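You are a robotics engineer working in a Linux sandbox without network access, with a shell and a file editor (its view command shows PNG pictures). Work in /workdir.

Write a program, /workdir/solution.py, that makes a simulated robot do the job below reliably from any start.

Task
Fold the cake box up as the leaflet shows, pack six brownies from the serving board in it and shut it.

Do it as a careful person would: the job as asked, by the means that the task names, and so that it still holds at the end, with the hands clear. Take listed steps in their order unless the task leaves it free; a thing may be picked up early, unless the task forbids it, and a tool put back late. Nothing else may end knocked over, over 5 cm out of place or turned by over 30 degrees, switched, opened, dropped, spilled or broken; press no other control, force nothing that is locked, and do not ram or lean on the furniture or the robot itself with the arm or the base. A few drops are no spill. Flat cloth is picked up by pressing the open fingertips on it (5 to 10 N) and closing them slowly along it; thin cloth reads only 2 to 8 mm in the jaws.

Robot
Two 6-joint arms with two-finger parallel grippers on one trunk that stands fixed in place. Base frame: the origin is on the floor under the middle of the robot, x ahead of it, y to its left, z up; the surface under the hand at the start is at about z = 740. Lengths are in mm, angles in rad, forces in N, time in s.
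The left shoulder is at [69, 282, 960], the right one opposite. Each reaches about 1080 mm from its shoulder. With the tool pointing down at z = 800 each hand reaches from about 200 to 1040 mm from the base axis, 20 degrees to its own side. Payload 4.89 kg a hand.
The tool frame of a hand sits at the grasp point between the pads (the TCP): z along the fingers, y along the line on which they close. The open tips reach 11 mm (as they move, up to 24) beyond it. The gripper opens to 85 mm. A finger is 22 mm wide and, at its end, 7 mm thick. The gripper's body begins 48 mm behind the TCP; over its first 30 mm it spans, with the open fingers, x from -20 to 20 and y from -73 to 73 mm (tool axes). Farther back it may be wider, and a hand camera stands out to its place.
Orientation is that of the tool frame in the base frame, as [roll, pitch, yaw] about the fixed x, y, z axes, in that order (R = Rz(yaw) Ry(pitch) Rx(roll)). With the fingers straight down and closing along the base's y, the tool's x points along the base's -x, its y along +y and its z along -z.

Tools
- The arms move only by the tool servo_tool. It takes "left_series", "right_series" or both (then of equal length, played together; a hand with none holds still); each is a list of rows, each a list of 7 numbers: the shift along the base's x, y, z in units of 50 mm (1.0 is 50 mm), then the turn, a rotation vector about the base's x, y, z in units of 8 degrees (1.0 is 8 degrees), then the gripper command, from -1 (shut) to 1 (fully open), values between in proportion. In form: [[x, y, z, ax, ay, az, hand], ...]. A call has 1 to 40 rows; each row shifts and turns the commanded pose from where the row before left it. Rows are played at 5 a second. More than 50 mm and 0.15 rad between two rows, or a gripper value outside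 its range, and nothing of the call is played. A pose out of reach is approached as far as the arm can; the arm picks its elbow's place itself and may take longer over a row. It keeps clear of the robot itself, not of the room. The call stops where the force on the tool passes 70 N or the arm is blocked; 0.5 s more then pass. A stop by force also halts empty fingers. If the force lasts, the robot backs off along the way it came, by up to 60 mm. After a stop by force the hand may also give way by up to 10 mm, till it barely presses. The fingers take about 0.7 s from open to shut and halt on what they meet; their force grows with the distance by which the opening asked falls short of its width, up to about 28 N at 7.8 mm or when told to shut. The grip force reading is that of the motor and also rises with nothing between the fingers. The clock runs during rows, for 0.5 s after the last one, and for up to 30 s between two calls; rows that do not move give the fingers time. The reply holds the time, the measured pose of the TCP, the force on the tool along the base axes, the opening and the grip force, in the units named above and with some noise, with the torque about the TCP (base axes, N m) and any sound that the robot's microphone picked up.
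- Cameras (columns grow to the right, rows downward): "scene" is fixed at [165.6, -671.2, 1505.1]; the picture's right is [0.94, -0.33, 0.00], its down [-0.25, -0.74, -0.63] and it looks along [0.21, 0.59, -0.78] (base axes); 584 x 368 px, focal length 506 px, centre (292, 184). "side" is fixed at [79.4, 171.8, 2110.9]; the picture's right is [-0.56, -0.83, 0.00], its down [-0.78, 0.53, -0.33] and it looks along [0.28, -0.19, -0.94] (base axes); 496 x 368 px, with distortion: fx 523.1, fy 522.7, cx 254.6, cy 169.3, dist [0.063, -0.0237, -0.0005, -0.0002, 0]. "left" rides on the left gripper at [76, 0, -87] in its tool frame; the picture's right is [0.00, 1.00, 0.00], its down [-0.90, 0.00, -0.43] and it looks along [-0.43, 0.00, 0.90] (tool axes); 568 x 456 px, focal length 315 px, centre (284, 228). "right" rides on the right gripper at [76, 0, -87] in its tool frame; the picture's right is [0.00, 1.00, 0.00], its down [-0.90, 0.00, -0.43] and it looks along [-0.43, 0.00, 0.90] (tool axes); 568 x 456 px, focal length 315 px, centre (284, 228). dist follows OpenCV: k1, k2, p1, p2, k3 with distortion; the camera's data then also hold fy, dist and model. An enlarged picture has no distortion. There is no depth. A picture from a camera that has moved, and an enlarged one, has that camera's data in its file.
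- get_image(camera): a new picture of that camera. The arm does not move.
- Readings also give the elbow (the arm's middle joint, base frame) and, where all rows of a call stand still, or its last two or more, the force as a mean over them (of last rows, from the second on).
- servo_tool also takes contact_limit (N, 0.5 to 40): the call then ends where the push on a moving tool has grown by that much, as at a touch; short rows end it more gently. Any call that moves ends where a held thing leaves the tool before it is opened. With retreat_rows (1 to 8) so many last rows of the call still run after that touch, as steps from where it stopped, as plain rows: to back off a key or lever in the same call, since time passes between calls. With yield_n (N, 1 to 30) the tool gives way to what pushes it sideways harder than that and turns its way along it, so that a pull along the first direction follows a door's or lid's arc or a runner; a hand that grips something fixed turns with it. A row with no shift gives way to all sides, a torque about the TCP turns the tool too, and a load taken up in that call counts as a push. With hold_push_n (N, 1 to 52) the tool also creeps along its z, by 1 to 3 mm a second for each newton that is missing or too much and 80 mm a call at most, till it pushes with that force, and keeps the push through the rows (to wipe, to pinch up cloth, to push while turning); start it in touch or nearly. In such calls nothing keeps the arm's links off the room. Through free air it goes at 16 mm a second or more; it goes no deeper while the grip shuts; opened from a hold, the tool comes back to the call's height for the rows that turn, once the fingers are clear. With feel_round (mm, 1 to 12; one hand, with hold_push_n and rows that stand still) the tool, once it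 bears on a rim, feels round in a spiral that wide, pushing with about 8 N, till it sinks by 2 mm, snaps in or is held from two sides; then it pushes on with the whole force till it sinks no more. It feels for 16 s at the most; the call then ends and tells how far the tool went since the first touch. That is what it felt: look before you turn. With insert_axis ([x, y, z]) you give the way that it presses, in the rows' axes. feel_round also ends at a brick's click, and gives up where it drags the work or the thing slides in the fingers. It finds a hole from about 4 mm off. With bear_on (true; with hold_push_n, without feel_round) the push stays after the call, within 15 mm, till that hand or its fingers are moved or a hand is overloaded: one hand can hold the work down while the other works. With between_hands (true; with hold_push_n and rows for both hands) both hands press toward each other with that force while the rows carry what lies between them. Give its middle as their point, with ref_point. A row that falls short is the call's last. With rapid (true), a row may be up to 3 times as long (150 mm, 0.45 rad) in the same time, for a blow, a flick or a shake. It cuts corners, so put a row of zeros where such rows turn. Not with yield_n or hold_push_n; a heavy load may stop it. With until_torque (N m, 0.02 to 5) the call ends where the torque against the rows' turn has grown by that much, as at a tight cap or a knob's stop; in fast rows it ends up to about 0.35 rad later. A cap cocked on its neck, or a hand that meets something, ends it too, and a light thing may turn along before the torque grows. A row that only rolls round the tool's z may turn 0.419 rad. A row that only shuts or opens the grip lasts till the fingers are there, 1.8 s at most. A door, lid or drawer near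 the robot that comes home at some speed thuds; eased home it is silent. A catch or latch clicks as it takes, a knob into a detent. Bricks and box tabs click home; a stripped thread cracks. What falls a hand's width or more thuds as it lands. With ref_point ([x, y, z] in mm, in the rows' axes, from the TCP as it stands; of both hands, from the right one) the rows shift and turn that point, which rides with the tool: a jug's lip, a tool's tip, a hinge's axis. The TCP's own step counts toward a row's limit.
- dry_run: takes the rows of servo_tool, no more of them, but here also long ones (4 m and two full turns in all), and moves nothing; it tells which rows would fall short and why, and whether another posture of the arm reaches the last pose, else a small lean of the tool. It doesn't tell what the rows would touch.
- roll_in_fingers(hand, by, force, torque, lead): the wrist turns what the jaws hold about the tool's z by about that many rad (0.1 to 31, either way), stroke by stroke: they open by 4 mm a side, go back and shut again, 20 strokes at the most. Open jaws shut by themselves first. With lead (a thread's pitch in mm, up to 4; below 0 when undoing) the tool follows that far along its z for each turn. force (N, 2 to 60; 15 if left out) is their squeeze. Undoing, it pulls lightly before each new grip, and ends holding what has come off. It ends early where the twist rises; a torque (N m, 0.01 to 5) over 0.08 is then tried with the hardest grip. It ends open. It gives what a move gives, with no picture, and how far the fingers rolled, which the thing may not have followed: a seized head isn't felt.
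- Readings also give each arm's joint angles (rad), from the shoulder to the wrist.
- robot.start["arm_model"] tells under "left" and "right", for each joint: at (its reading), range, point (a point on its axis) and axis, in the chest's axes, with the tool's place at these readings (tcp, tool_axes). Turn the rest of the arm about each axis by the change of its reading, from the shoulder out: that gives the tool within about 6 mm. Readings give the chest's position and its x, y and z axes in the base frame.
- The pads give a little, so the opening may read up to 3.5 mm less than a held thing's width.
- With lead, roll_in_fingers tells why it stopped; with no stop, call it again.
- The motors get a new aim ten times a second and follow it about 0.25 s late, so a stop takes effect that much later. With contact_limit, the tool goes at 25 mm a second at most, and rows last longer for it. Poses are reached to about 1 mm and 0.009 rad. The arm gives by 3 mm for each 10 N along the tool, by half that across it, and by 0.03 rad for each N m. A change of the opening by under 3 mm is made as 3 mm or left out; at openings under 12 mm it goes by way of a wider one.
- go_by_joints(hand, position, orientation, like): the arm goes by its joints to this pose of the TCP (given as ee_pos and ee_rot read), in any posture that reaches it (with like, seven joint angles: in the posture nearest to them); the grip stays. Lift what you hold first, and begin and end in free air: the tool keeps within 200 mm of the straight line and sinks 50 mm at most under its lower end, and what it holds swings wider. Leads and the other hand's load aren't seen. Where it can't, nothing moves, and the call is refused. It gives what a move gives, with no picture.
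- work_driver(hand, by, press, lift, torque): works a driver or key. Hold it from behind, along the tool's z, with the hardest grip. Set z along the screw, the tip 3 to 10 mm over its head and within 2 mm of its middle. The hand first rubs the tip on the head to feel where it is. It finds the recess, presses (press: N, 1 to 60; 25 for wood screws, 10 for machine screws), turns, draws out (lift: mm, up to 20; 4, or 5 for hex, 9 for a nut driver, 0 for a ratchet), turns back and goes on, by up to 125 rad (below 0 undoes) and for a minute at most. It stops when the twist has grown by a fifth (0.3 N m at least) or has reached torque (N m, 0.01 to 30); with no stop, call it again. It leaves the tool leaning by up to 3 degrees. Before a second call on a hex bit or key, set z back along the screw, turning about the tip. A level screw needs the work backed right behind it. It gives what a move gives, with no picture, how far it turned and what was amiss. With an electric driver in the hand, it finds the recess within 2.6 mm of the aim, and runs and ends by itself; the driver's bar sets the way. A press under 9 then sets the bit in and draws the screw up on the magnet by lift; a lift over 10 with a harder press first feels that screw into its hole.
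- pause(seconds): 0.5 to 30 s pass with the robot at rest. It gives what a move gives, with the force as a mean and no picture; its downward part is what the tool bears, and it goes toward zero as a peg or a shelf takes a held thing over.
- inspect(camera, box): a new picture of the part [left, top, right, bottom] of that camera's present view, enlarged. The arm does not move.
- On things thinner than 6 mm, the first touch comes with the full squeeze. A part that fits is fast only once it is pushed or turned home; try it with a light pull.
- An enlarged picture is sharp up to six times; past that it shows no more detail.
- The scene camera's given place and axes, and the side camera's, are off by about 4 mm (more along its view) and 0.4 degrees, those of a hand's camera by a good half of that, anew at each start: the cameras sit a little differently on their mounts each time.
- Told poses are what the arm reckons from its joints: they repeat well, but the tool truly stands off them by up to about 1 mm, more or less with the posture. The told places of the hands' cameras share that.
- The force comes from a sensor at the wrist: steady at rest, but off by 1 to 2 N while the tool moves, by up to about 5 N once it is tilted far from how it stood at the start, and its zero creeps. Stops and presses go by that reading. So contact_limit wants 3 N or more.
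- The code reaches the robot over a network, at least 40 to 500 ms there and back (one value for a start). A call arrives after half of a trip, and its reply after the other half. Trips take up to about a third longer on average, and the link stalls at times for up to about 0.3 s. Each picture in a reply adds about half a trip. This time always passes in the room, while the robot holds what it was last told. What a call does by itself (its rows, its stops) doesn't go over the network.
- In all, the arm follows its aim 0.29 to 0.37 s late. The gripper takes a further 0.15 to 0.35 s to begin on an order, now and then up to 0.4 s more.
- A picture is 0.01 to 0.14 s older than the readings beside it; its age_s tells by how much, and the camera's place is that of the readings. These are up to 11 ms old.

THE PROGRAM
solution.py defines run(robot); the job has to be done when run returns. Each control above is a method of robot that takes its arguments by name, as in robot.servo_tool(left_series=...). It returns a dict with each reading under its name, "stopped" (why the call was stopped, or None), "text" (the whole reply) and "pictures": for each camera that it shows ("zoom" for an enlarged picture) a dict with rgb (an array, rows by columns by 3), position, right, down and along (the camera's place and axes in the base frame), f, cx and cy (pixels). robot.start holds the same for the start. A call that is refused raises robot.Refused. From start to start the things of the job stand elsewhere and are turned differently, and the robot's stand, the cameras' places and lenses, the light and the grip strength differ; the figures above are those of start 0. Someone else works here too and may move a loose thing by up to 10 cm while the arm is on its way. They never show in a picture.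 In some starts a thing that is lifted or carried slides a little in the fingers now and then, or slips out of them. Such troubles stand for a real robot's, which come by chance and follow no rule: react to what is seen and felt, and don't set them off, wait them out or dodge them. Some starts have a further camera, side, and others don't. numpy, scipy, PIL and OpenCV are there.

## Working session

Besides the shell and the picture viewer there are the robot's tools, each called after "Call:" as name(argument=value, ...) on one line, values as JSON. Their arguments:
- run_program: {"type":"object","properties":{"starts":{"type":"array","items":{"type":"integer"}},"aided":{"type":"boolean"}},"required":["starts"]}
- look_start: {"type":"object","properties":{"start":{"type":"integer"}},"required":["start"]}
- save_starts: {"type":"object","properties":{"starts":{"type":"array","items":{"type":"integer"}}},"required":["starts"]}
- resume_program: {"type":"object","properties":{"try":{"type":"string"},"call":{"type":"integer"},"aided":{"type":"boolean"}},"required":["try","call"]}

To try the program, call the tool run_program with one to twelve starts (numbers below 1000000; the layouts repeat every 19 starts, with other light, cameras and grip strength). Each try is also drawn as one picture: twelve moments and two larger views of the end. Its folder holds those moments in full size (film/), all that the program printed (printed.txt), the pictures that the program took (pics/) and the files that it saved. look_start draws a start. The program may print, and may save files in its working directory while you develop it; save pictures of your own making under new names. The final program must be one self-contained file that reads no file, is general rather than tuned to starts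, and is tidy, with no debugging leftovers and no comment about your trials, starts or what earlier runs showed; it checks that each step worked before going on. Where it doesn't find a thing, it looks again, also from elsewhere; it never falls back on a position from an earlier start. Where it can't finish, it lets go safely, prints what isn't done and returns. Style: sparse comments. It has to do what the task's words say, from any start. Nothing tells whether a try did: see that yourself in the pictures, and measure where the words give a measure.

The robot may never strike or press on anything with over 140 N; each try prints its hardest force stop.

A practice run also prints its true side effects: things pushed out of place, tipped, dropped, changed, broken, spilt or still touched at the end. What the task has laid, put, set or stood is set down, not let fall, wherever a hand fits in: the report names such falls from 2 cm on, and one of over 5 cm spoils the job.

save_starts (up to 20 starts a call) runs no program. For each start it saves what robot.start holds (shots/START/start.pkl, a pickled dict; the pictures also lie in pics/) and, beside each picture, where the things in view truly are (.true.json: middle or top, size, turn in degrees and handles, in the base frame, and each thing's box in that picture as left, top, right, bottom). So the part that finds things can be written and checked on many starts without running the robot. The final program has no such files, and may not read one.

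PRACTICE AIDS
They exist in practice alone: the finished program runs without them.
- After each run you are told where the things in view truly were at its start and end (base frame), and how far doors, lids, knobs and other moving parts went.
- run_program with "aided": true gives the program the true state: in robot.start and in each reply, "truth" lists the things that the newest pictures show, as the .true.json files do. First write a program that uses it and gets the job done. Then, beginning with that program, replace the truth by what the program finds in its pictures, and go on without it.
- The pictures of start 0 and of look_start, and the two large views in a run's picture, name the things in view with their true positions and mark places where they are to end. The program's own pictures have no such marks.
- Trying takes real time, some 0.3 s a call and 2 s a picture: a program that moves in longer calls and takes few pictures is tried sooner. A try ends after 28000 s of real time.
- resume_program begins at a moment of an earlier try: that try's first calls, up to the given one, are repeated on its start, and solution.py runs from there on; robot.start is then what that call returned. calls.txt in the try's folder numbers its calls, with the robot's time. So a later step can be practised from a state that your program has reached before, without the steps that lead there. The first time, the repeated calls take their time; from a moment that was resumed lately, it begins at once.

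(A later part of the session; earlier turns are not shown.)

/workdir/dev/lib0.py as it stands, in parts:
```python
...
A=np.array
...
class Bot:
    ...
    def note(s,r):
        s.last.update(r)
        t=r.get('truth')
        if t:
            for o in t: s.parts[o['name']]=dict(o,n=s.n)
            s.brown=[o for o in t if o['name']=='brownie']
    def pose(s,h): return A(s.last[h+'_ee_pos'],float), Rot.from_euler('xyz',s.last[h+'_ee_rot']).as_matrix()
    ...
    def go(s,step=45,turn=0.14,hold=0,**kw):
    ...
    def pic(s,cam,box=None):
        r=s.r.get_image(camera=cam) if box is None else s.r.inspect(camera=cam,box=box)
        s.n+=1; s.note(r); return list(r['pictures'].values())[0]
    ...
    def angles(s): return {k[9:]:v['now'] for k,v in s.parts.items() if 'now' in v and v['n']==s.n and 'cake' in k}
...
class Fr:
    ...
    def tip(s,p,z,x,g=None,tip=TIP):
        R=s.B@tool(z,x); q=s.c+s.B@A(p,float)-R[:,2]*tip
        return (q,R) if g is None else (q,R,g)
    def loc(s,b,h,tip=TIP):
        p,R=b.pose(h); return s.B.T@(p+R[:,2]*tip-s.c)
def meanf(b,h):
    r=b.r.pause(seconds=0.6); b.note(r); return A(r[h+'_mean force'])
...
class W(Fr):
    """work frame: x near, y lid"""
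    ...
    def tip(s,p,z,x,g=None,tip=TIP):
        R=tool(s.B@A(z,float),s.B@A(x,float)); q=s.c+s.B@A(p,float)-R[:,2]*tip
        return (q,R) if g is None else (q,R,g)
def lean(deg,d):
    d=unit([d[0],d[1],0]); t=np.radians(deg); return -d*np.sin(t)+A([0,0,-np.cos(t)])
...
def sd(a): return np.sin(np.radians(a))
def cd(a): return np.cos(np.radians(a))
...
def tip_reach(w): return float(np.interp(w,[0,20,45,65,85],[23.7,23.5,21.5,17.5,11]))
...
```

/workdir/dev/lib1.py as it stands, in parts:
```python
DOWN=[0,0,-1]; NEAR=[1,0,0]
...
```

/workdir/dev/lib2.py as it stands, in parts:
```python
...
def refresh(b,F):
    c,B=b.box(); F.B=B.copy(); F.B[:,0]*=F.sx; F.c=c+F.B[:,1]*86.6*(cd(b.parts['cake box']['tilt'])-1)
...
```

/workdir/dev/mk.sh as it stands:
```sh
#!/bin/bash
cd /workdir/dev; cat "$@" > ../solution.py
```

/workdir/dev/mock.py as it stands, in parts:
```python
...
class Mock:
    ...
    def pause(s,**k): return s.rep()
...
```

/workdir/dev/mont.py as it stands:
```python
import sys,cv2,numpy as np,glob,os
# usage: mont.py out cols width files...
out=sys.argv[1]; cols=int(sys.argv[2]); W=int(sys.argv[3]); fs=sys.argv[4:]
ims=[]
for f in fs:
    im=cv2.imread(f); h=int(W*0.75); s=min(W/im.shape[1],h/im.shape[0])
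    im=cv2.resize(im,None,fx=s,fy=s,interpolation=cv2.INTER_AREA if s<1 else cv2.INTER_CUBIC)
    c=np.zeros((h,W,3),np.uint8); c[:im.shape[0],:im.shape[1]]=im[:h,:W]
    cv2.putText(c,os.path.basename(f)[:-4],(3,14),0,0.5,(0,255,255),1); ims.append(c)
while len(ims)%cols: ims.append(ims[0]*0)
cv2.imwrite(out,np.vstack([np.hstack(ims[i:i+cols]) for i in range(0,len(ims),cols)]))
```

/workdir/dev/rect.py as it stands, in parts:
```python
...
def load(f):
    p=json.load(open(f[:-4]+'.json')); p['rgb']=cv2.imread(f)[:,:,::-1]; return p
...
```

Call:
resume_program(try="038_start4", call=158, aided=true)

```text
start 4: the program ran to its end; ended at 440 s after 64 calls; force stops 0; side effects: none; picture: runs/039_start4/film.png
truly, at the start (base frame, mm): cake box middle [506.0, -77.0, 741.0], turned 174.0 degrees; brownie middle [724.0, 91.0, 759.0], turned -87.0 degrees; cake box inside top [506.0, -79.0, 743.0], turned 174.0 degrees; brownie middle [760.0, -194.0, 759.0], turned -81.0 degrees; brownie middle [735.0, 20.0, 759.0], turned -82.0 degrees; brownie middle [713.0, 163.0, 759.0], turned -80.0 degrees; brownie middle [738.0, -52.0, 759.0], turned -78.0 degrees; brownie middle [749.0, -123.0, 759.0], turned -85.0 degrees; cake box left lid wing middle [577.0, -295.0, 741.0], turned to 0.0 degrees (shut 90.0, open 0.0); cake box left back ear middle [596.0, -192.0, 741.0], turned to 0.0 degrees (shut 90.0, open 0.0); cake box lid middle [486.0, -284.0, 741.0], turned to 0.0 degrees (shut 90.0, open 0.0); cake box lid flap middle [476.0, -380.0, 741.0], turned to 0.0 degrees (shut 90.0, open 0.0); cake box back wall middle [496.0, -183.0, 741.0], turned to -0.0 degrees (shut 90.0, open 0.0); cake box left side middle [607.0, -87.0, 741.0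], turned to 0.0 degrees (shut 90.0, open 0.0); cake box right lid wing middle [394.0, -277.0, 741.0], turned to 0.0 degrees (shut 90.0, open 0.0); snowman head middle [753.0, 413.0, 767.0], turned -90.0 degrees
truly, at the end (base frame, mm): cake box middle [497.0, -60.0, 741.0], turned 178.0 degrees; brownie middle [724.0, 91.0, 759.0], turned -87.0 degrees; cake box inside top [497.0, -62.0, 743.0], turned 178.0 degrees; brownie middle [760.0, -194.0, 759.0], turned -81.0 degrees; brownie middle [735.0, 20.0, 759.0], turned -82.0 degrees; brownie middle [713.0, 163.0, 759.0], turned -80.0 degrees; brownie middle [738.0, -52.0, 759.0], turned -78.0 degrees; brownie middle [749.0, -123.0, 759.0], turned -85.0 degrees; cake box lid flap middle [489.0, -326.0, 855.0], turned to 49.3 degrees (shut 90.0, open 0.0); cake box right back ear middle [434.0, -143.0, 761.0], turned to 85.5 degrees (shut 90.0, open 0.0); cake box left back ear middle [554.0, -147.0, 761.0], turned to 84.0 degrees (shut 90.0, open 0.0); cake box back wall middle [494.0, -163.0, 751.0], turned to 29.7 degrees (shut 90.0, open 0.0); cake box right side middle [415.0, -57.0, 761.0], turned to 88.4 degrees (shut 90.0, open 0.0); cake box lid middle [491.0, -251.0, 801.0], turned to -0.6 degrees (shut 90.0, open 0.0); cake box left side middle [579.0, -62.0, 761.0], turned to 88.4 degrees (shut 90.0, open 0.0); cake box right lid wing middle [415.0, -244.0, 815.0], turned to 94.7 degrees (shut 90.0, open 0.0)
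truly, parts that move: cake box left lid wing turns from 90 (shut) to 0 (open) degrees: 0 at the start, 0 to 172 on the way, 94.7 at the end; cake box left back ear turns from 90 (shut) to 0 (open) degrees: 0 at the start, 0 to 89.5 on the way, 84 at the end; cake box lid turns from 90 (shut) to 0 (open) degrees: 0 at the start, -1.1 to 0.8 on the way, -0.6 at the end; cake box lid flap turns from 90 (shut) to 0 (open) degrees: 0 at the start, 0 to 90 on the way, 49.3 at the end; cake box back wall turns from 90 (shut) to 0 (open) degrees: -0 at the start, -0.1 to 89.7 on the way, 29.7 at the end; cake box left side turns from 90 (shut) to 0 (open) degrees: 0 at the start, 0 to 88.4 on the way, 88.4 at the end; cake box right lid wing turns from 90 (shut) to 0 (open) degrees: 0 at the start, 0 to 172 on the way, 94.7 at the end; cake box right back ear turns from 90 (shut) to 0 (open) degrees: 86.1 at the start, 85.5 to 89.5 on the way, 85.5 at the end
free fw=89.3 inw=96.8 Lfe=89.5 lid=-1.0 Rfe=89.5 wtop=82.0 [497.0, -60.0, 741.0] 178.0 0
held bw=29.6 Lbe=84.1 Lside=88.4 Rbe=85.6 Rlidwing=0.6 [497.0, -72.0, 785.0] 178.0 30
edge -2.3 f 0.3 True
lift z0 0.0 low 0.3 [-23.8  -0.8  -0.6] [-5.6  1.3  1.8] [-2.5  0.5  8.9] left lid wing [9.7, 89.8, 172.0, 94.8]
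edge -1.5 f 1.3 True
lift z0 0.0 low -5.0 [25.7  1.   9. ] [5.1 0.6 0.6] [ 5.7  1.4 10.9] right lid wing [1.5, 85.6, 172.0, 94.7]
edge 0.7 f 1.0 True
lift z0 0.0 low -5.0 [ 3.3 28.6  0.3] [0.7 4.3 1.3] [0.7 4.1 1.3] lid flap [16.2, 89.9, 90.0, 49.3]
end bw=29.7 Lbe=84.0 Lside=88.4 lid=-0.6 lidflap=49.3 Rbe=85.5 Rlidwing=94.7 Rside=88.4 [497.0, -60.0, 741.0] 178.0 0
```

```bash
cd /workdir; tail -1 runs/039_start4/calls.txt; cd dev; cat > e17.py <<'E'
def jaws(F,P,O,x=0):
    """inner tip corners in the (y,z) plane"""
    P,O=A(P,float),A(O,float); d=O-P; w=np.linalg.norm(d); d=d*np.sign(d[0])/w; m=(P+O)/2
    return F.tip([x,*m],[0,d[1],-d[0]],NEAR,w,tip=tip_reach(w))
def jaw(F,P,lam,w,s=1):
    m=A(P,float)+w/2*A([s*cd(lam),-sd(lam)])
    return F.tip([0,*m],lean(lam,[0,s]),NEAR,w,tip=tip_reach(w))
def run(robot):
    b=Bot(robot); F=W(b); refresh(b,F); a,h=F.A,F.Bh
    fa,fh=meanf(b,a),meanf(b,h)
    def rep(t):
        f=F.B.T@(meanf(b,a)-fa); g=F.B.T@(A(b.last[h+'_mean force'])-fh); d=b.angles(); bx=b.parts['cake box']
        print(t,f,g,' '.join('%s=%.1f'%(k,d[k]) for k in ('back wall','lid','lid flap','left lid wing','right lid wing') if k in d),(F.B.T[:2,:2]@(A(bx['centre'][:2])-F.c[:2])),bx['tilt'])
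    T=lambda z,w:F.tip([0,-83.1,z],DOWN,NEAR,w)
    b.go(**{a:[T(100,40),T(25,40)]}); b.go(**{a:T(25,0)},hold=4); print(b.last[a+'_gripper_width'])
    Hb=A([86.6,1.5]); Hl=A([86.6,40.5])
    b.go(**{h:[jaw(F,(350,140),35,0),jaw(F,(330,45),35,0)]}); b.pic('side')
    b.go(**{h:[jaw(F,Hb+185*A([cd(t),sd(t)])+[8*t/90,0],35,0) for t in range(14,91,4)]},step=12); rep('up')
    on=lambda th,s,o:Hl+s*A([cd(th),sd(th)])+o*A([sd(th),-cd(th)])
    b.go(**{h:[jaw(F,on(t,145-(t-90)*.5,8),35,0) for t in range(94,123,4)]},step=8); rep('122')
    b.go(**{a:T(25,40)},hold=4); b.go(**{a:[T(60,40),F.tip([0,-150,90],lean(20,[0,-1]),NEAR,50)]}); rep('free')
    b.go(**{h:[jaw(F,on(t,s,o),35,w) for t,s,o,w in ((128,120,7,20),(134,105,6,45),(140,88,4,70),(146,72,3,82),(152,60,2,82))]},step=5); rep('152')
    b.go(**{h:[jaws(F,on(t,60,1.5),(y,25)) for t,y in ((156,95),(158,87))]},step=3); rep('158')
    def corner(ph,al,pre=0,dz=0):
        e=A([-cd(ph),sd(ph)]); n=A([sd(ph),cd(ph)]); Hf=Hl+163.2*e
        return jaws(F,Hf-30*e+(1.5+dz)*n,Hf+18*(e*cd(al)-n*sd(al))+(1.5-pre)*(e*sd(al)+n*cd(al))+dz*n)
    b.go(**{a:[corner(22,35,0,50),corner(22,35,0,10)]}); rep('over')
    b.go(**{a:[corner(21,35),corner(20,50)]},step=3); rep('on')
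    for ph,al,pre in ((19,75,2),(18,103,5),(13,103,5),(9,103,5)):
        b.go(**{a:corner(ph,al,pre)},step=2,hold=2); rep((ph,al))
    b.go(**{a:jaw(F,on(171,133,1.5),5,60,-1)},step=3,hold=2); rep('off')
    b.go(**{a:jaw(F,on(180,133,-2),5,60,-1)},step=2,hold=2); rep('home')
    b.go(**{a:jaw(F,on(180,133,40),5,60,-1)},step=4); rep('A up')
    b.go(**{h:[jaws(F,on(158,60,1.5),(100,25)),jaws(F,on(158,60,1.5)+[0,80],(100,105))]},step=6); rep('B up')
    b.note(robot.pause(seconds=20)); rep('later'); b.pic(a); b.pic(h)
E
./mk.sh lib0.py lib1.py lib2.py e17.py
```

```text
222 440.3 s get_image
```

Call:
resume_program(try="039_start4", call=222, aided=true)

```text
start 4: the program ran to its end; ended at 541 s after 42 calls; force stops 0; side effects: brownie box lid is still touched; picture: runs/040_start4/film.png
truly, at the start (base frame, mm): cake box middle [506.0, -77.0, 741.0], turned 174.0 degrees; brownie middle [724.0, 91.0, 759.0], turned -87.0 degrees; cake box inside top [506.0, -79.0, 743.0], turned 174.0 degrees; brownie middle [760.0, -194.0, 759.0], turned -81.0 degrees; brownie middle [735.0, 20.0, 759.0], turned -82.0 degrees; brownie middle [713.0, 163.0, 759.0], turned -80.0 degrees; brownie middle [738.0, -52.0, 759.0], turned -78.0 degrees; brownie middle [749.0, -123.0, 759.0], turned -85.0 degrees; cake box left lid wing middle [577.0, -295.0, 741.0], turned to 0.0 degrees (shut 90.0, open 0.0); cake box left back ear middle [596.0, -192.0, 741.0], turned to 0.0 degrees (shut 90.0, open 0.0); cake box lid middle [486.0, -284.0, 741.0], turned to 0.0 degrees (shut 90.0, open 0.0); cake box lid flap middle [476.0, -380.0, 741.0], turned to 0.0 degrees (shut 90.0, open 0.0); cake box back wall middle [496.0, -183.0, 741.0], turned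 to -0.0 degrees (shut 90.0, open 0.0); cake box left side middle [607.0, -87.0, 741.0], turned to 0.0 degrees (shut 90.0, open 0.0); cake box right lid wing middle [394.0, -277.0, 741.0], turned to 0.0 degrees (shut 90.0, open 0.0); snowman head middle [753.0, 413.0, 767.0], turned -90.0 degrees
truly, at the end (base frame, mm): cake box middle [502.0, 82.0, 741.0], turned 178.0 degrees; brownie middle [724.0, 91.0, 759.0], turned -87.0 degrees; cake box inside top [502.0, 80.0, 743.0], turned 178.0 degrees; brownie middle [760.0, -194.0, 759.0], turned -81.0 degrees; brownie middle [735.0, 20.0, 759.0], turned -82.0 degrees; brownie middle [713.0, 163.0, 759.0], turned -80.0 degrees; brownie middle [738.0, -52.0, 759.0], turned -78.0 degrees; brownie middle [749.0, -123.0, 759.0], turned -85.0 degrees; cake box lid flap middle [496.0, -86.0, 936.0], turned to 49.2 degrees (shut 90.0, open 0.0); cake box lid middle [497.0, -61.0, 848.0], turned to 13.3 degrees (shut 90.0, open 0.0); cake box back wall middle [498.0, -17.0, 757.0], turned to 53.3 degrees (shut 90.0, open 0.0); cake box right back ear middle [439.0, -1.0, 761.0], turned to 86.1 degrees (shut 90.0, open 0.0); cake box left back ear middle [559.0, -6.0, 761.0], turned to 85.5 degrees (shut 90.0, open 0.0); cake box right lid wing middle [421.0, -45.0, 856.0], turned to 94.6 degrees (shut 90.0, open 0.0); cake box left lid wing middle [573.0, -51.0, 856.0], turned to 94.6 degrees (shut 90.0, open 0.0); cake box right side middle [420.0, 85.0, 761.0], turned to 88.4 degrees (shut 90.0, open 0.0)
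truly, parts that move: cake box left lid wing turns from 90 (shut) to 0 (open) degrees: 0 at the start, 0 to 172 on the way, 94.6 at the end; cake box left back ear turns from 90 (shut) to 0 (open) degrees: 0 at the start, 0 to 85.5 on the way, 85.5 at the end; cake box lid turns from 90 (shut) to 0 (open) degrees: 0 at the start, -1.1 to 28.9 on the way, 13.3 at the end; cake box lid flap turns from 90 (shut) to 0 (open) degrees: 0 at the start, 0 to 90 on the way, 49.2 at the end; cake box back wall turns from 90 (shut) to 0 (open) degrees: -0 at the start, -0 to 68.6 on the way, 53.3 at the end; cake box left side turns from 90 (shut) to 0 (open) degrees: 0 at the start, 0 to 88.4 on the way, 88.4 at the end; cake box right lid wing turns from 90 (shut) to 0 (open) degrees: 0 at the start, 0 to 172 on the way, 94.6 at the end; cake box right back ear turns from 90 (shut) to 0 (open) degrees: 85.6 at the start, 85.5 to 86.1 on the way, 86.1 at the end
9.5
up [-1.4 -0.7  0.3] [-1.9  1.7  0. ] lid=6.8 lid flap=49.3 left lid wing=94.7 right lid wing=94.7 [1. 0.] 0
122 [-1.4 -0.9  0.3] [-2.2  1.8  1.7] lid=28.9 lid flap=49.3 left lid wing=94.7 right lid wing=94.7 [0. 0.] 0
free [-0.7  0.1 -0.1] [-2.1  1.4  0.6] back wall=62.6 lid=15.0 lid flap=49.3 left lid wing=94.7 right lid wing=94.7 [  -1.  -115.1] 0
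152 [-0.8  0.1 -0.1] [-2.   0.9  0.6] back wall=46.6 lid=12.3 lid flap=49.2 left lid wing=94.7 right lid wing=94.6 [  -0.1 -139.1] 0
158 [-0.7  0.1 -0.1] [-2.1  1.2  0.3] back wall=46.3 lid=12.1 lid flap=49.2 left lid wing=94.7 right lid wing=94.6 [  -0.1 -139.1] 0
over [-1.7 -0.5  0.8] [-2.1  1.1  0.3] back wall=46.3 lid=12.0 lid flap=49.2 left lid wing=94.7 right lid wing=94.6 [  -0.1 -139.1] 0
on [-1.3 -0.8  0.8] [-2.2  1.1  0.3] back wall=46.3 lid=12.0 lid flap=49.2 left lid wing=94.7 right lid wing=94.6 [  -0.1 -139.1] 0
(19, 75) [-1.2 -0.3  0.9] [-2.2  1.1  0.4] back wall=46.3 lid=12.0 lid flap=49.2 left lid wing=94.7 right lid wing=94.6 [  -0.1 -139.1] 0
(18, 103) [-0.8 -0.5  0.4] [-2.2  1.1  0.4] back wall=46.3 lid=12.0 lid flap=49.2 left lid wing=94.7 right lid wing=94.6 [  -0.1 -139.1] 0
(13, 103) [-0.6 -0.1  0.7] [-2.3  1.1  0.3] back wall=46.3 lid=12.0 lid flap=49.2 left lid wing=94.7 right lid wing=94.6 [  -0.1 -139.1] 0
(9, 103) [-0.2 -0.2  0.5] [-2.3  1.1  0.4] back wall=46.3 lid=12.0 lid flap=49.2 left lid wing=94.7 right lid wing=94.6 [  -0.1 -139.1] 0
off [-1.3 -0.6  0.5] [-2.3  1.1  0.3] back wall=46.2 lid=12.0 lid flap=49.2 left lid wing=94.7 right lid wing=94.6 [  -0.1 -139.1] 0
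home [-0.8 -0.5  0.7] [-2.3  1.1  0.3] back wall=46.2 lid=12.0 lid flap=49.2 left lid wing=94.7 right lid wing=94.6 [  -0.1 -139.1] 0
A up [-1.  -0.6  0.1] [-2.3  1.   0.3] back wall=46.2 lid=12.0 lid flap=49.2 left lid wing=94.7 right lid wing=94.6 [  -0.1 -140.1] 0
B up [-1.  -0.6  0.1] [-1.9  0.9 -0.1] back wall=53.3 lid=13.3 lid flap=49.2 left lid wing=94.7 right lid wing=94.6 [  -0.  -142.1] 0
later [-0.9 -0.5  0.1] [-1.9  1.  -0. ] back wall=53.3 lid=13.3 lid flap=49.2 left lid wing=94.6 right lid wing=94.6 [  -0.  -142.1] 0
```

```bash
cd /workdir; python3 - <<'E'
import json,glob
S=set()
for s in range(19):
    for f in glob.glob(f'shots/{s}/pics/*.true.json'):
        for o in json.load(open(f))['things']:
            if o['name']=='brownie': S.add(tuple(o['size']))
print(S)
print([o for o in json.load(open('shots/4/pics/000_scene.true.json'))['things'] if o['name']=='brownie'][0])
E
cd dev; cat > e18.py <<'E'
def run(robot):
    b=Bot(robot); F=W(b); refresh(b,F); a,h=F.A,F.Bh
    b.go(**{a:F.tip([-150,-60,230],DOWN,NEAR,50),h:F.tip([60,330,220],DOWN,NEAR,0)}); b.pic('side'); L=list(b.brown)
    for c in (a,'scene'):
        b.pic(c); L+=[o for o in b.brown if all(np.linalg.norm(A(o['centre'])-p['centre'])>10 for p in L)]
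    L.sort(key=lambda o:(F.B.T@(A(o['centre'])-F.c))[1]); print(len(L))
    spots=[(x,y) for y in (-29,31) for x in (-44,0,44)]
    for o,(x,y),w in zip(L,spots,(37.5,37,36.5,36,35.5,35)):
        p=F.B.T@(A(o['centre'])-F.c); d=F.B.T@A([cd(o['yaw']),sd(o['yaw']),0]); t=(np.degrees(np.arctan2(d[1],d[0]))+45)%90-45; X=[cd(t),sd(t),0]
        T=lambda z,g:F.tip([p[0],p[1],z],DOWN,X,g,tip=22)
        b.go(**{a:[T(70,50),T(13,50)]},step=30); f0=meanf(b,a); b.go(**{a:T(13,w)},hold=5); w1,g1=b.last[a+'_gripper_width'],b.last[a+'_grasp_force']
        b.go(**{a:T(62,w)},step=15); f1=meanf(b,a)-f0
        if w==37: b.pic(a)
        U=lambda z,g:F.tip([x,y,z],DOWN,NEAR,g,tip=22)
        b.go(**{a:[U(62,w),U(14,w)]},step=25); b.go(**{a:U(8.3,w)},step=3,hold=2); f2=meanf(b,a)-f0
        b.go(**{a:U(8.3,46)},hold=3); b.go(**{a:U(70,46)},step=20)
        print(w,w1,g1,f1,f2)
    b.go(**{a:F.tip([-40,0,170],DOWN,NEAR,46)}); b.pic(a); print([F.B.T@(A(o['centre'])-F.c) for o in b.brown])
E
./mk.sh lib0.py lib1.py lib2.py e18.py
```

```text
{(38.0, 38.0, 22.0)}
{'name': 'brownie', 'centre': [724.0, 91.0, 759.0], 'size': [38.0, 38.0, 22.0], 'yaw': -87.0, 'tilt': 0, 'foot_top_z': [748.0, 770.0], 'box': [292, 146, 310, 160]}
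```

Call:
resume_program(try="039_start4", call=222, aided=true)

```text
start 4: the program crashed; ended at 536 s after 55 calls; force stops 0; side effects: none; picture: runs/041_start4/film.png
truly, at the start (base frame, mm): cake box middle [506.0, -77.0, 741.0], turned 174.0 degrees; brownie middle [724.0, 91.0, 759.0], turned -87.0 degrees; cake box inside top [506.0, -79.0, 743.0], turned 174.0 degrees; brownie middle [760.0, -194.0, 759.0], turned -81.0 degrees; brownie middle [735.0, 20.0, 759.0], turned -82.0 degrees; brownie middle [713.0, 163.0, 759.0], turned -80.0 degrees; brownie middle [738.0, -52.0, 759.0], turned -78.0 degrees; brownie middle [749.0, -123.0, 759.0], turned -85.0 degrees; cake box left lid wing middle [577.0, -295.0, 741.0], turned to 0.0 degrees (shut 90.0, open 0.0); cake box left back ear middle [596.0, -192.0, 741.0], turned to 0.0 degrees (shut 90.0, open 0.0); cake box lid middle [486.0, -284.0, 741.0], turned to 0.0 degrees (shut 90.0, open 0.0); cake box lid flap middle [476.0, -380.0, 741.0], turned to 0.0 degrees (shut 90.0, open 0.0); cake box back wall middle [496.0, -183.0, 741.0], turned to -0.0 degrees (shut 90.0, open 0.0); cake box left side middle [607.0, -87.0, 741.0], turned to 0.0 degrees (shut 90.0, open 0.0); cake box right lid wing middle [394.0, -277.0, 741.0], turned to 0.0 degrees (shut 90.0, open 0.0); snowman head middle [753.0, 413.0, 767.0], turned -90.0 degrees
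truly, at the end (base frame, mm): cake box middle [497.0, -60.0, 741.0], turned 178.0 degrees; brownie middle [542.0, -33.0, 754.0], turned -92.0 degrees; cake box inside top [497.0, -61.0, 743.0], turned 178.0 degrees; brownie middle [499.0, -32.0, 754.0], turned -92.0 degrees; brownie middle [455.0, -29.0, 754.0], turned -92.0 degrees; brownie middle [540.0, -93.0, 754.0], turned -92.0 degrees; brownie middle [496.0, -92.0, 754.0], turned -92.0 degrees; brownie middle [760.0, -194.0, 759.0], turned -81.0 degrees; cake box left back ear middle [554.0, -147.0, 761.0], turned to 84.0 degrees (shut 90.0, open 0.0); cake box right back ear middle [434.0, -143.0, 761.0], turned to 85.5 degrees (shut 90.0, open 0.0); cake box back wall middle [494.0, -163.0, 751.0], turned to 29.8 degrees (shut 90.0, open 0.0); cake box left side middle [579.0, -62.0, 761.0], turned to 88.4 degrees (shut 90.0, open 0.0); cake box right side middle [415.0, -57.0, 761.0], turned to 88.4 degrees (shut 90.0, open 0.0); cake box wall top middle [499.0, 24.0, 781.0], turned to 82.3 degrees (shut 90.0, open 0.0); cake box inner wall middle [499.0, 20.0, 762.0], turned to 96.5 degrees (shut 90.0, open 0.0); cake box front wall middle [500.0, 27.0, 761.0], turned to 89.3 degrees (shut 90.0, open 0.0)
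truly, parts that move: cake box left lid wing turns from 90 (shut) to 0 (open) degrees: 0 at the start, 0 to 94.7 on the way, 94.7 at the end; cake box left back ear turns from 90 (shut) to 0 (open) degrees: 0 at the start, 0 to 84 on the way, 84 at the end; cake box lid turns from 90 (shut) to 0 (open) degrees: 0 at the start, -0.6 to 0 on the way, -0.6 at the end; cake box lid flap turns from 90 (shut) to 0 (open) degrees: 0 at the start, 0 to 49.3 on the way, 49.3 at the end; cake box back wall turns from 90 (shut) to 0 (open) degrees: -0 at the start, -0 to 29.8 on the way, 29.8 at the end; cake box left side turns from 90 (shut) to 0 (open) degrees: 0 at the start, 0 to 88.4 on the way, 88.4 at the end; cake box right lid wing turns from 90 (shut) to 0 (open) degrees: 0 at the start, 0 to 94.7 on the way, 94.7 at the end; cake box right back ear turns from 90 (shut) to 0 (open) degrees: 85.5 at the start, 85.5 to 85.5 on the way, 85.5 at the end
6
37.5 38.1 0.2 [-0.2 -0.2 -1.1] [-0.4 -0.1 -0.2]
37 37.6 0.9 [ 0.1  0.  -1.4] [-0.1  0.3  0.3]
36.5 36.7 1.2 [-0.2 -0.4 -1.1] [-0.2 -0.8  1. ]
36 36.0 0.6 [ 0.3 -0.  -1. ] [ 0.1  0.3 -0.3]
35.5 35.2 2.0 [-0.7 -0.1 -0.5] [-0.  -0.5  1.6]
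CHECK call 40 clear 191 row 0 lim -0.26 err 12.6
Traceback (most recent call last):
  File "solution.py", line 298, in run
    b.go(**{a:[T(70,50),T(13,50)]},step=30); f0=meanf(b,a); b.go(**{a:T(13,w)},hold=5); w1,g1=b.last[a+'_gripper_width'],b.last[a+'_grasp_force']
    ~~~~^^^^^^^^^^^^^^^^^^^^^^^^^^^^^^^^^^^
  File "solution.py", line 55, in go
    s.check(ser)
    ~~~~~~~^^^^^
  File "solution.py", line 28, in check
    if worst[0]<0 or lim<0 or err>5: raise RuntimeError('unsafe')
                                     ^^^^^^^^^^^^^^^^^^^^^^^^^^^^
RuntimeError: unsafe
```

```bash
cd /workdir; tail -1 runs/041_start4/calls.txt; cd dev; python3 - <<'E'
s=open('e17.py').read()
s=s.replace("""    T=lambda z,w:F.tip([0,-83.1,z],DOWN,NEAR,w)
    b.go(**{a:[T(100,40),T(25,40)]}); b.go(**{a:T(25,0)},hold=4); print(b.last[a+'_gripper_width'])
""","""    z=lean(42,[0,-1]); T=lambda zz:F.tip([0,-77,zz],z,NEAR,0)
    b.go(**{a:[T(110),T(56)]}); b.go(**{a:T(40)},contact_limit=3,step=1.5); print(F.loc(b,a))
    b.go(**{a:b.cmd[a]},hold=5,hold_push_n=25,bear_on=True,insert_axis=[0,0,-1])
""")
s=s.replace("""    b.go(**{a:T(25,40)},hold=4); b.go(**{a:[T(60,40),F.tip([0,-150,90],lean(20,[0,-1]),NEAR,50)]}); rep('free')
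""","")
s=s.replace("""(152,60,2,82))]},step=5); rep('152')
""","""(149,60,2,82))]},step=5); rep('149')
    p,R=b.cmd[a]; b.go(**{a:[(p+A([0,0,14]),R),(p+A([0,0,22])-F.B[:,1]*30,R),(p+A([0,0,70])-F.B[:,1]*60,R)]},step=8); b.cmd[a]=b.pose(a); rep('free')
""")
s=s.replace("""    fa,fh=meanf(b,a),meanf(b,h)
""","""    if PACK:
        b.go(**{a:F.tip([0,-150,130],DOWN,NEAR,0)})
        p=F.B.T@(A([760,-194,759])-F.c); d=F.B.T@A([cd(-81),sd(-81),0]); t=(np.degrees(np.arctan2(d[1],d[0]))+45)%90-45; X=[cd(t),sd(t),0]; w=34
        T=lambda z,g:F.tip([p[0],p[1],z],DOWN,X,g,tip=22); U=lambda z,g:F.tip([44,31,z],DOWN,NEAR,g,tip=22)
        b.go(**{h:[T(200,50),T(70,50),T(13,50)]},step=30); b.go(**{h:T(13,w)},hold=5); print(b.last[h+'_gripper_width'],b.last[h+'_grasp_force'])
        b.go(**{h:[T(62,w),F.tip([-130,31,62],DOWN,NEAR,w,tip=22),U(62,w),U(14,w)]},step=25); b.go(**{h:U(8.3,w)},step=3,hold=2)
        b.go(**{h:U(8.3,46)},hold=3); b.go(**{h:[U(70,46),U(220,0),F.tip([0,350,220],DOWN,NEAR,0)]},step=30)
    fa,fh=meanf(b,a),meanf(b,h)
""")
open('e19.py','w').write('PACK=True\n'+s)
E
./mk.sh lib0.py lib1.py lib2.py e19.py
```

```text
277 536.2 s servo_tool
```

Call:
resume_program(try="041_start4", call=277, aided=true)

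```text
start 4: the program ran to its end; ended at 659 s after 49 calls; force stops 0; side effects: none; picture: runs/042_start4/film.png
truly, at the start (base frame, mm): cake box middle [506.0, -77.0, 741.0], turned 174.0 degrees; brownie middle [724.0, 91.0, 759.0], turned -87.0 degrees; cake box inside top [506.0, -79.0, 743.0], turned 174.0 degrees; brownie middle [760.0, -194.0, 759.0], turned -81.0 degrees; brownie middle [735.0, 20.0, 759.0], turned -82.0 degrees; brownie middle [713.0, 163.0, 759.0], turned -80.0 degrees; brownie middle [738.0, -52.0, 759.0], turned -78.0 degrees; brownie middle [749.0, -123.0, 759.0], turned -85.0 degrees; cake box left lid wing middle [577.0, -295.0, 741.0], turned to 0.0 degrees (shut 90.0, open 0.0); cake box left back ear middle [596.0, -192.0, 741.0], turned to 0.0 degrees (shut 90.0, open 0.0); cake box lid middle [486.0, -284.0, 741.0], turned to 0.0 degrees (shut 90.0, open 0.0); cake box lid flap middle [476.0, -380.0, 741.0], turned to 0.0 degrees (shut 90.0, open 0.0); cake box back wall middle [496.0, -183.0, 741.0], turned to -0.0 degrees (shut 90.0, open 0.0); cake box left side middle [607.0, -87.0, 741.0], turned to 0.0 degrees (shut 90.0, open 0.0); cake box right lid wing middle [394.0, -277.0, 741.0], turned to 0.0 degrees (shut 90.0, open 0.0); snowman head middle [753.0, 413.0, 767.0], turned -90.0 degrees
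truly, at the end (base frame, mm): cake box middle [498.0, -57.0, 741.0], turned 178.0 degrees; brownie middle [543.0, -30.0, 754.0], turned -92.0 degrees; cake box inside top [498.0, -59.0, 743.0], turned 178.0 degrees; brownie middle [500.0, -29.0, 754.0], turned -92.0 degrees; brownie middle [455.0, -27.0, 754.0], turned -92.0 degrees; brownie middle [542.0, -91.0, 754.0], turned -92.0 degrees; brownie middle [497.0, -89.0, 754.0], turned -92.0 degrees; brownie middle [453.0, -86.0, 754.0], turned -92.0 degrees; cake box wall top middle [500.0, 27.0, 780.0], turned to 94.2 degrees (shut 90.0, open 0.0); cake box lid flap middle [500.0, 18.0, 761.0], turned to 84.7 degrees (shut 90.0, open 0.0); cake box inner wall middle [500.0, 23.0, 761.0], turned to 84.7 degrees (shut 90.0, open 0.0); cake box front wall middle [500.0, 30.0, 761.0], turned to 89.2 degrees (shut 90.0, open 0.0); cake box right front ear middle [443.0, 28.0, 761.0], turned to 89.5 degrees (shut 90.0, open 0.0); cake box lid middle [498.0, -64.0, 778.0], turned to 94.7 degrees (shut 90.0, open 0.0); cake box back wall middle [495.0, -145.0, 761.0], turned to 86.9 degrees (shut 90.0, open 0.0); cake box right back ear middle [436.0, -139.0, 761.0], turned to 89.2 degrees (shut 90.0, open 0.0)
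truly, parts that move: cake box left lid wing turns from 90 (shut) to 0 (open) degrees: 0 at the start, 0 to 94.7 on the way, 94.7 at the end; cake box left back ear turns from 90 (shut) to 0 (open) degrees: 0 at the start, 0 to 90 on the way, 89.2 at the end; cake box lid turns from 90 (shut) to 0 (open) degrees: 0 at the start, -0.7 to 94.7 on the way, 94.7 at the end; cake box lid flap turns from 90 (shut) to 0 (open) degrees: 0 at the start, 0 to 106.5 on the way, 84.7 at the end; cake box back wall turns from 90 (shut) to 0 (open) degrees: -0 at the start, -0 to 90.6 on the way, 86.9 at the end; cake box left side turns from 90 (shut) to 0 (open) degrees: 0 at the start, 0 to 89.5 on the way, 89.5 at the end; cake box right lid wing turns from 90 (shut) to 0 (open) degrees: 0 at the start, 0 to 94.7 on the way, 93.7 at the end; cake box right back ear turns from 90 (shut) to 0 (open) degrees: 85.5 at the start, 85.5 to 90 on the way, 89.2 at the end
34.3 1.9
[ -0.2 -76.8  46. ]
up [ 4.4  0.4 22.9] [-2.7  1.6  0.4] lid=6.8 lid flap=49.3 left lid wing=94.7 right lid wing=94.7 [0. 0.] 0
122 [ 3.9  0.3 22.7] [-2.6  1.5  1.7] lid=29.3 lid flap=49.3 left lid wing=94.7 right lid wing=94.6 [0. 0.] 0
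149 [ 3.5  1.1 25.1] [-2.8  1.1  2.4] back wall=90.6 lid=56.7 lid flap=49.2 right lid wing=94.6 [-1. -0.] 0
free [ 1.2  0.6 -0.5] [-2.5  1.3  2. ] back wall=90.6 lid=57.1 lid flap=49.2 left lid wing=94.7 right lid wing=94.6 [-1. -0.] 0
158 [ 1.1  0.6 -0.4] [-3.2  1.8  1.7] back wall=90.6 lid=65.0 lid flap=49.1 left lid wing=94.7 right lid wing=94.6 [-0.9 -3. ] 0
over [0.1 0.1 0.4] [-2.5  1.4  1.6] back wall=90.6 lid=64.8 lid flap=49.1 left lid wing=94.7 right lid wing=94.6 [-0.9 -3. ] 0
on [ 0.4 -0.8  0.9] [-2.6  1.   0.3] back wall=89.3 lid=70.5 lid flap=50.5 right lid wing=94.6 [-0.9 -3. ] 0
(19, 75) [-0.7 -2.   1. ] [-2.4  3.1 -0.5] back wall=84.6 lid=77.7 lid flap=63.7 right lid wing=94.6 [-0.9 -2. ] 0
(18, 103) [ 0.2 -5.8  1.8] [-2.   6.8 -0.3] back wall=84.6 lid=78.3 lid flap=100.4 right lid wing=94.4 [-1. -1.] 0
(13, 103) [ 1.  -5.1  1. ] [-1.9  6.4 -0.1] back wall=85.4 lid=82.4 lid flap=104.6 right lid wing=94.0 [-1. -1.] 0
(9, 103) [ 0.9 -5.6  1. ] [-2.1  6.3 -0.1] back wall=85.9 lid=85.8 lid flap=106.5 right lid wing=93.8 [-1. -1.] 0
off [ 0.5  0.1 -0.1] [-2.2  1.3  0.6] back wall=86.0 lid=86.8 lid flap=88.5 right lid wing=93.8 [-0.9 -3. ] 0
home [ 0.3 -0.2  0.9] [-2.1  1.2  0.6] back wall=86.9 lid=94.7 lid flap=84.7 right lid wing=93.7 [-0.9 -3. ] 0
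A up [ 0.1 -0.1 -0.5] [-2.1  1.1  0.6] back wall=86.9 lid=94.7 lid flap=84.7 right lid wing=93.7 [-0.9 -3. ] 0
B up [ 0.1 -0.1 -0.4] [-1.7  0.7  0.1] back wall=86.9 lid=94.7 lid flap=84.7 right lid wing=93.7 [-0.9 -3. ] 0
later [ 0.1 -0.2 -0.5] [-1.7  0.7  0. ] back wall=86.9 lid=94.7 lid flap=84.7 right lid wing=93.7 [-0.9 -3. ] 0
```

```bash
cd /workdir
python3 dev/mont.py /tmp/m.png 3 520 runs/042_start4/pics/*left.png runs/042_start4/pics/*right.png runs/042_start4/film/11*.png runs/041_start4/pics/*left.png; ls runs/042_start4/pics runs/041_start4/pics
```

```text
runs/041_start4/pics:
271_left.json
271_left.png
273_side.json
273_side.png
274_left.json
274_left.png
275_scene.json
275_scene.png
292_left.json
292_left.png

runs/042_start4/pics:
345_side.json
345_side.png
382_left.json
382_left.png
383_right.json
383_right.png
```

View /tmp/m.png

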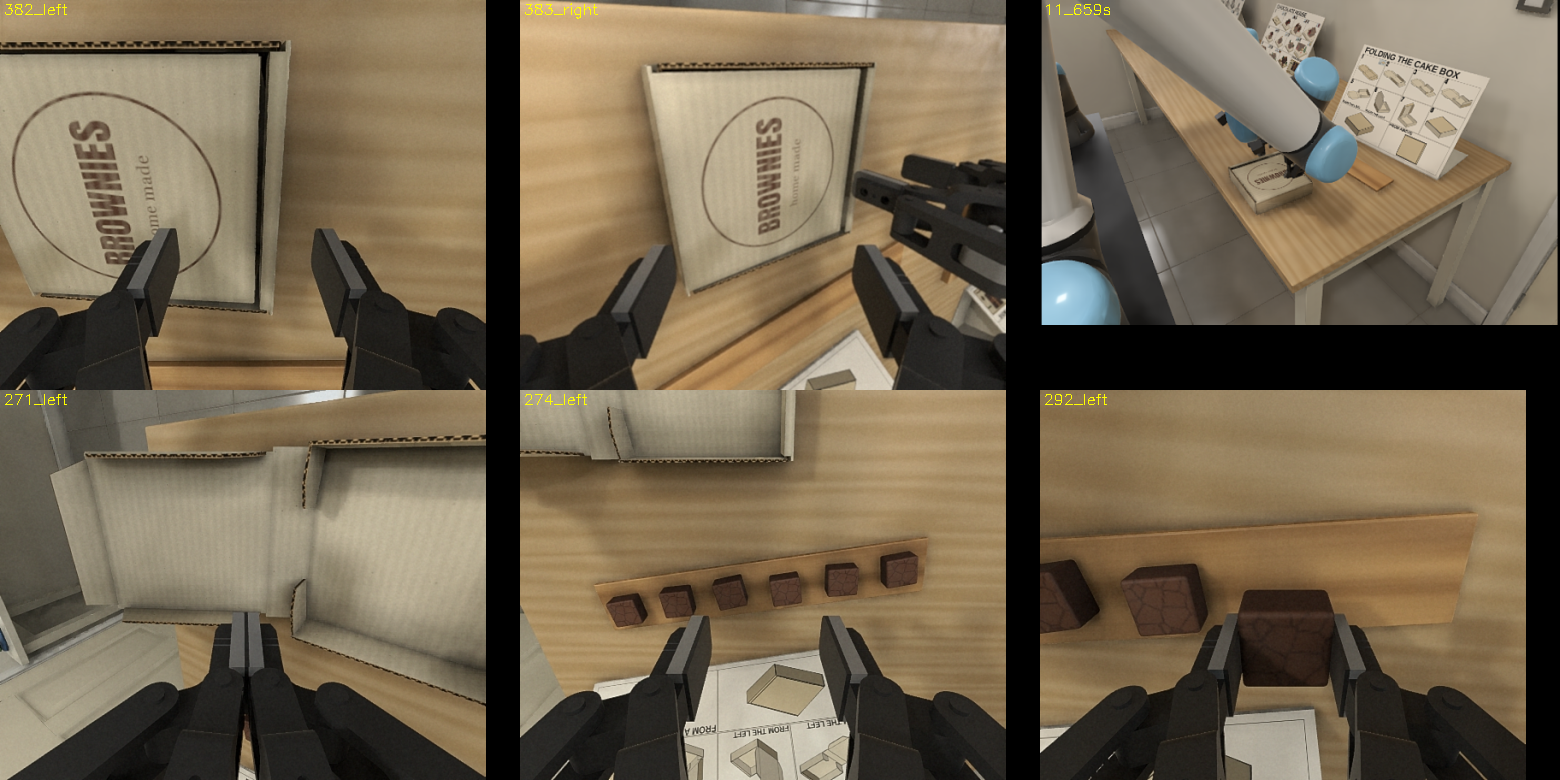

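```bash
cd /workdir; cat dev/rect.py; python3 - <<'E'
import json,glob,numpy as np
np.set_printoptions(precision=0,suppress=True,linewidth=200)
for s in range(19):
    T={}
    for f in glob.glob(f'shots/{s}/pics/*.true.json'):
        for o in json.load(open(f))['things']: T[o['name']+(str(o['centre']) if o['name']=='brownie' else '')]=o
    br=np.array([o['centre'][:2] for o in T.values() if o['name']=='brownie']); bx=T['cake box']
    c=br.mean(0); d=np.linalg.svd(br-c)[2][0]; d*=np.sign(d[1]); n=np.array([d[1],-d[0]])
    loc=lambda p:np.array([(p[:2]-c)@n,(p[:2]-c)@d])
    ang=np.degrees(np.arctan2(n[1],n[0]))
    oth={k:loc(np.array(o['centre'])) for k,o in T.items() if 'centre' in o and not k.startswith(('cake','brownie'))}
    print(s,len(br),c,'%.0f'%ang,'box',loc(np.array(bx['centre'])),'%.0f'%((bx['yaw']-ang+90)%360-90),'side' if glob.glob(f'shots/{s}/pics/*side.png') else '',' '.join('%s%s'%(k[:10],v) for k,v in oth.items() if np.abs(v[1])<560))
E
```

```text
import cv2,numpy as np,json
A=np.array
def load(f):
    p=json.load(open(f[:-4]+'.json')); p['rgb']=cv2.imread(f)[:,:,::-1]; return p
def proj(p,X):
    d=X-A(p['position']); z=d@A(p['along'])
    return p['cx']+p['f']*(d@A(p['right']))/z, p['cy']+p['f']*(d@A(p['down']))/z
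if __name__=='__main__':
    a=np.radians(174.2); c=A([506,-77.3,743]); B=A([[np.cos(a),-np.sin(a),0],[np.sin(a),np.cos(a),0],[0,0,1]])
    S=3.5
    ys=np.arange(-190,330,1/S); xs=np.arange(-130,130,1/S)
    Y,X=np.meshgrid(ys,xs); P=c+np.stack([X,Y,0*X],-1)@B.T
    out=np.zeros(X.shape+(3,),np.uint8)
    for f,m in (('006',Y>=40),('008',Y<40)):
        p=load(f'../runs/004_start4/pics/{f}_right.png'); u,v=proj(p,P)
        im=cv2.remap(np.ascontiguousarray(p['rgb']),(u-.5).astype('f'),(v-.5).astype('f'),cv2.INTER_CUBIC); out[m]=im[m]
    for y in range(-180,330,20):
        k=int((y+190)*S); cv2.line(out,(k,0),(k,8),(255,0,0)); cv2.putText(out,str(y),(k-12,22),0,0.4,(255,0,0))
        for x in range(-120,130,20): cv2.circle(out,(k,int((x+130)*S)),1,(255,0,0),-1)
    for x in range(-120,130,20): cv2.putText(out,str(x),(0,int((x+130)*S)+4),0,0.4,(255,0,0))
    cv2.imwrite('/tmp/m.png',out[:,:,::-1])
0 6 [548.   5.] -1 box [-172.  -65.] 176 side fir tree[ 89. 529.] fence pane[ 47. 434.] snowman he[ -4. 408.] snowman bo[ -6. 458.] candy stic[ -7. 506.] leaflet[189.  -6.] slotted ra[  6. 480.]
1 6 [739. -74.] -40 box [-192.  -39.] -10 side leaflet[ 229. -144.]
2 6 [762. -67.] -47 box [-208.  -71.] 149 side 
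3 6 [ 700. -114.] -47 box [-208.  140.] 160 side 
4 6 [736. -16.] 7 box [-236.  -32.] 167 side snowman he[ 70. 423.]
5 6 [745. -46.] -44 box [-199.  132.] 182 side 
6 6 [650.  -6.] 4 box [-232.   70.] 149 side snowman he[ 32. 418.] snowman bo[ 35. 468.] fence pane[ 86. 439.] fir tree[129. 436.] leaflet[197. -57.] serving bo[2. 0.] wafer roll[-21. 494.]
7 6 [ 714. -136.] -40 box [-213.   80.] -11 side leaflet[184. -53.] serving bo[ 2. -0.]
8 6 [ 767. -111.] -46 box [-205.   -8.] 171 side 
9 6 [ 663. -169.] -48 box [-235.   -7.] 189 side leaflet[220.  -5.]
10 6 [662. -52.] -45 box [-190.  127.] -22 side leaflet[173. -36.]
11 6 [649.   1.] 4 box [-233.  -92.] 209 side snowman he[ 35. 410.] fir tree[133. 428.]
12 6 [ 704. -135.] -42 box [-212.  -24.] 155 side leaflet[173. -53.]
13 6 [864.  26.] -41 box [-205.   50.] 176 side 
14 6 [ 668. -166.] -46 box [-165.   40.] 175 side leaflet[226.  40.]
15 6 [ 767. -131.] -41 box [-179.   93.] 176 side 
16 6 [762.  14.] -44 box [-204.   81.] -3 side leaflet[194. -26.]
17 6 [698. -72.] -42 box [-223.  157.] 188 side serving bo[ 2. -0.]
18 6 [778.  18.] -46 box [-173.   85.] 169 side leaflet[235. -53.]
```

```bash
cd /workdir; cat > dev/top.py <<'E'
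import sys,cv2,json,glob,pickle,numpy as np
A=np.array
def proj(p,X):
    d=X-A(p['position']); z=d@A(p['along']); z=np.where(z>1,z,np.nan)
    return p['cx']+p['f']*(d@A(p['right']))/z, p['cy']+p['f']*(d@A(p['down']))/z
def truth(s):
    T={}
    for f in glob.glob(f'/workdir/shots/{s}/pics/*.true.json'):
        for o in json.load(open(f))['things']: T[o['name']+(str(o['centre']) if o['name']=='brownie' else '')]=o
    return T
if __name__=='__main__':
    ims=[]
    for s in range(19):
        T=truth(s); br=A([o['centre'][:2] for o in T.values() if o['name']=='brownie'])
        c=br.mean(0); d=np.linalg.svd(br-c)[2][0]; d*=np.sign(d[1]); n=A([d[1],-d[0]])
        U,V=np.meshgrid(np.arange(520,-520,-3.4),np.arange(200,-560,-3.4)); P=c+U[...,None]*d+V[...,None]*n
        P=np.dstack([P,np.full(U.shape,741.)]); p=pickle.load(open(f'shots/{s}/start.pkl','rb'))['pictures']['scene']
        u,v=proj(p,P); im=cv2.remap(np.ascontiguousarray(p['rgb']),u.astype('f'),v.astype('f'),cv2.INTER_LINEAR)
        px=lambda q:(int((520-(q-c)@d)/3.4),int((200-(q-c)@n)/3.4))
        for q in ([60,420],[60,-420]): cv2.circle(im,px(A(q)),4,(0,0,255),-1)
        cv2.line(im,px(A([0,0])),px(A([900,0])),(0,255,0))
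        for k in (-300,-400): cv2.line(im,px(c+k*n-400*d),px(c+k*n-300*d),(255,0,0))
        cv2.putText(im,str(s),(3,14),0,.5,(255,255,0),2); ims.append(im)
    ims.append(ims[0]*0)
    cv2.imwrite('/tmp/m.png',np.vstack([np.hstack(ims[i:i+5]) for i in range(0,20,5)])[:,:,::-1])
E
python3 dev/top.py
```

```text
(no output)
```

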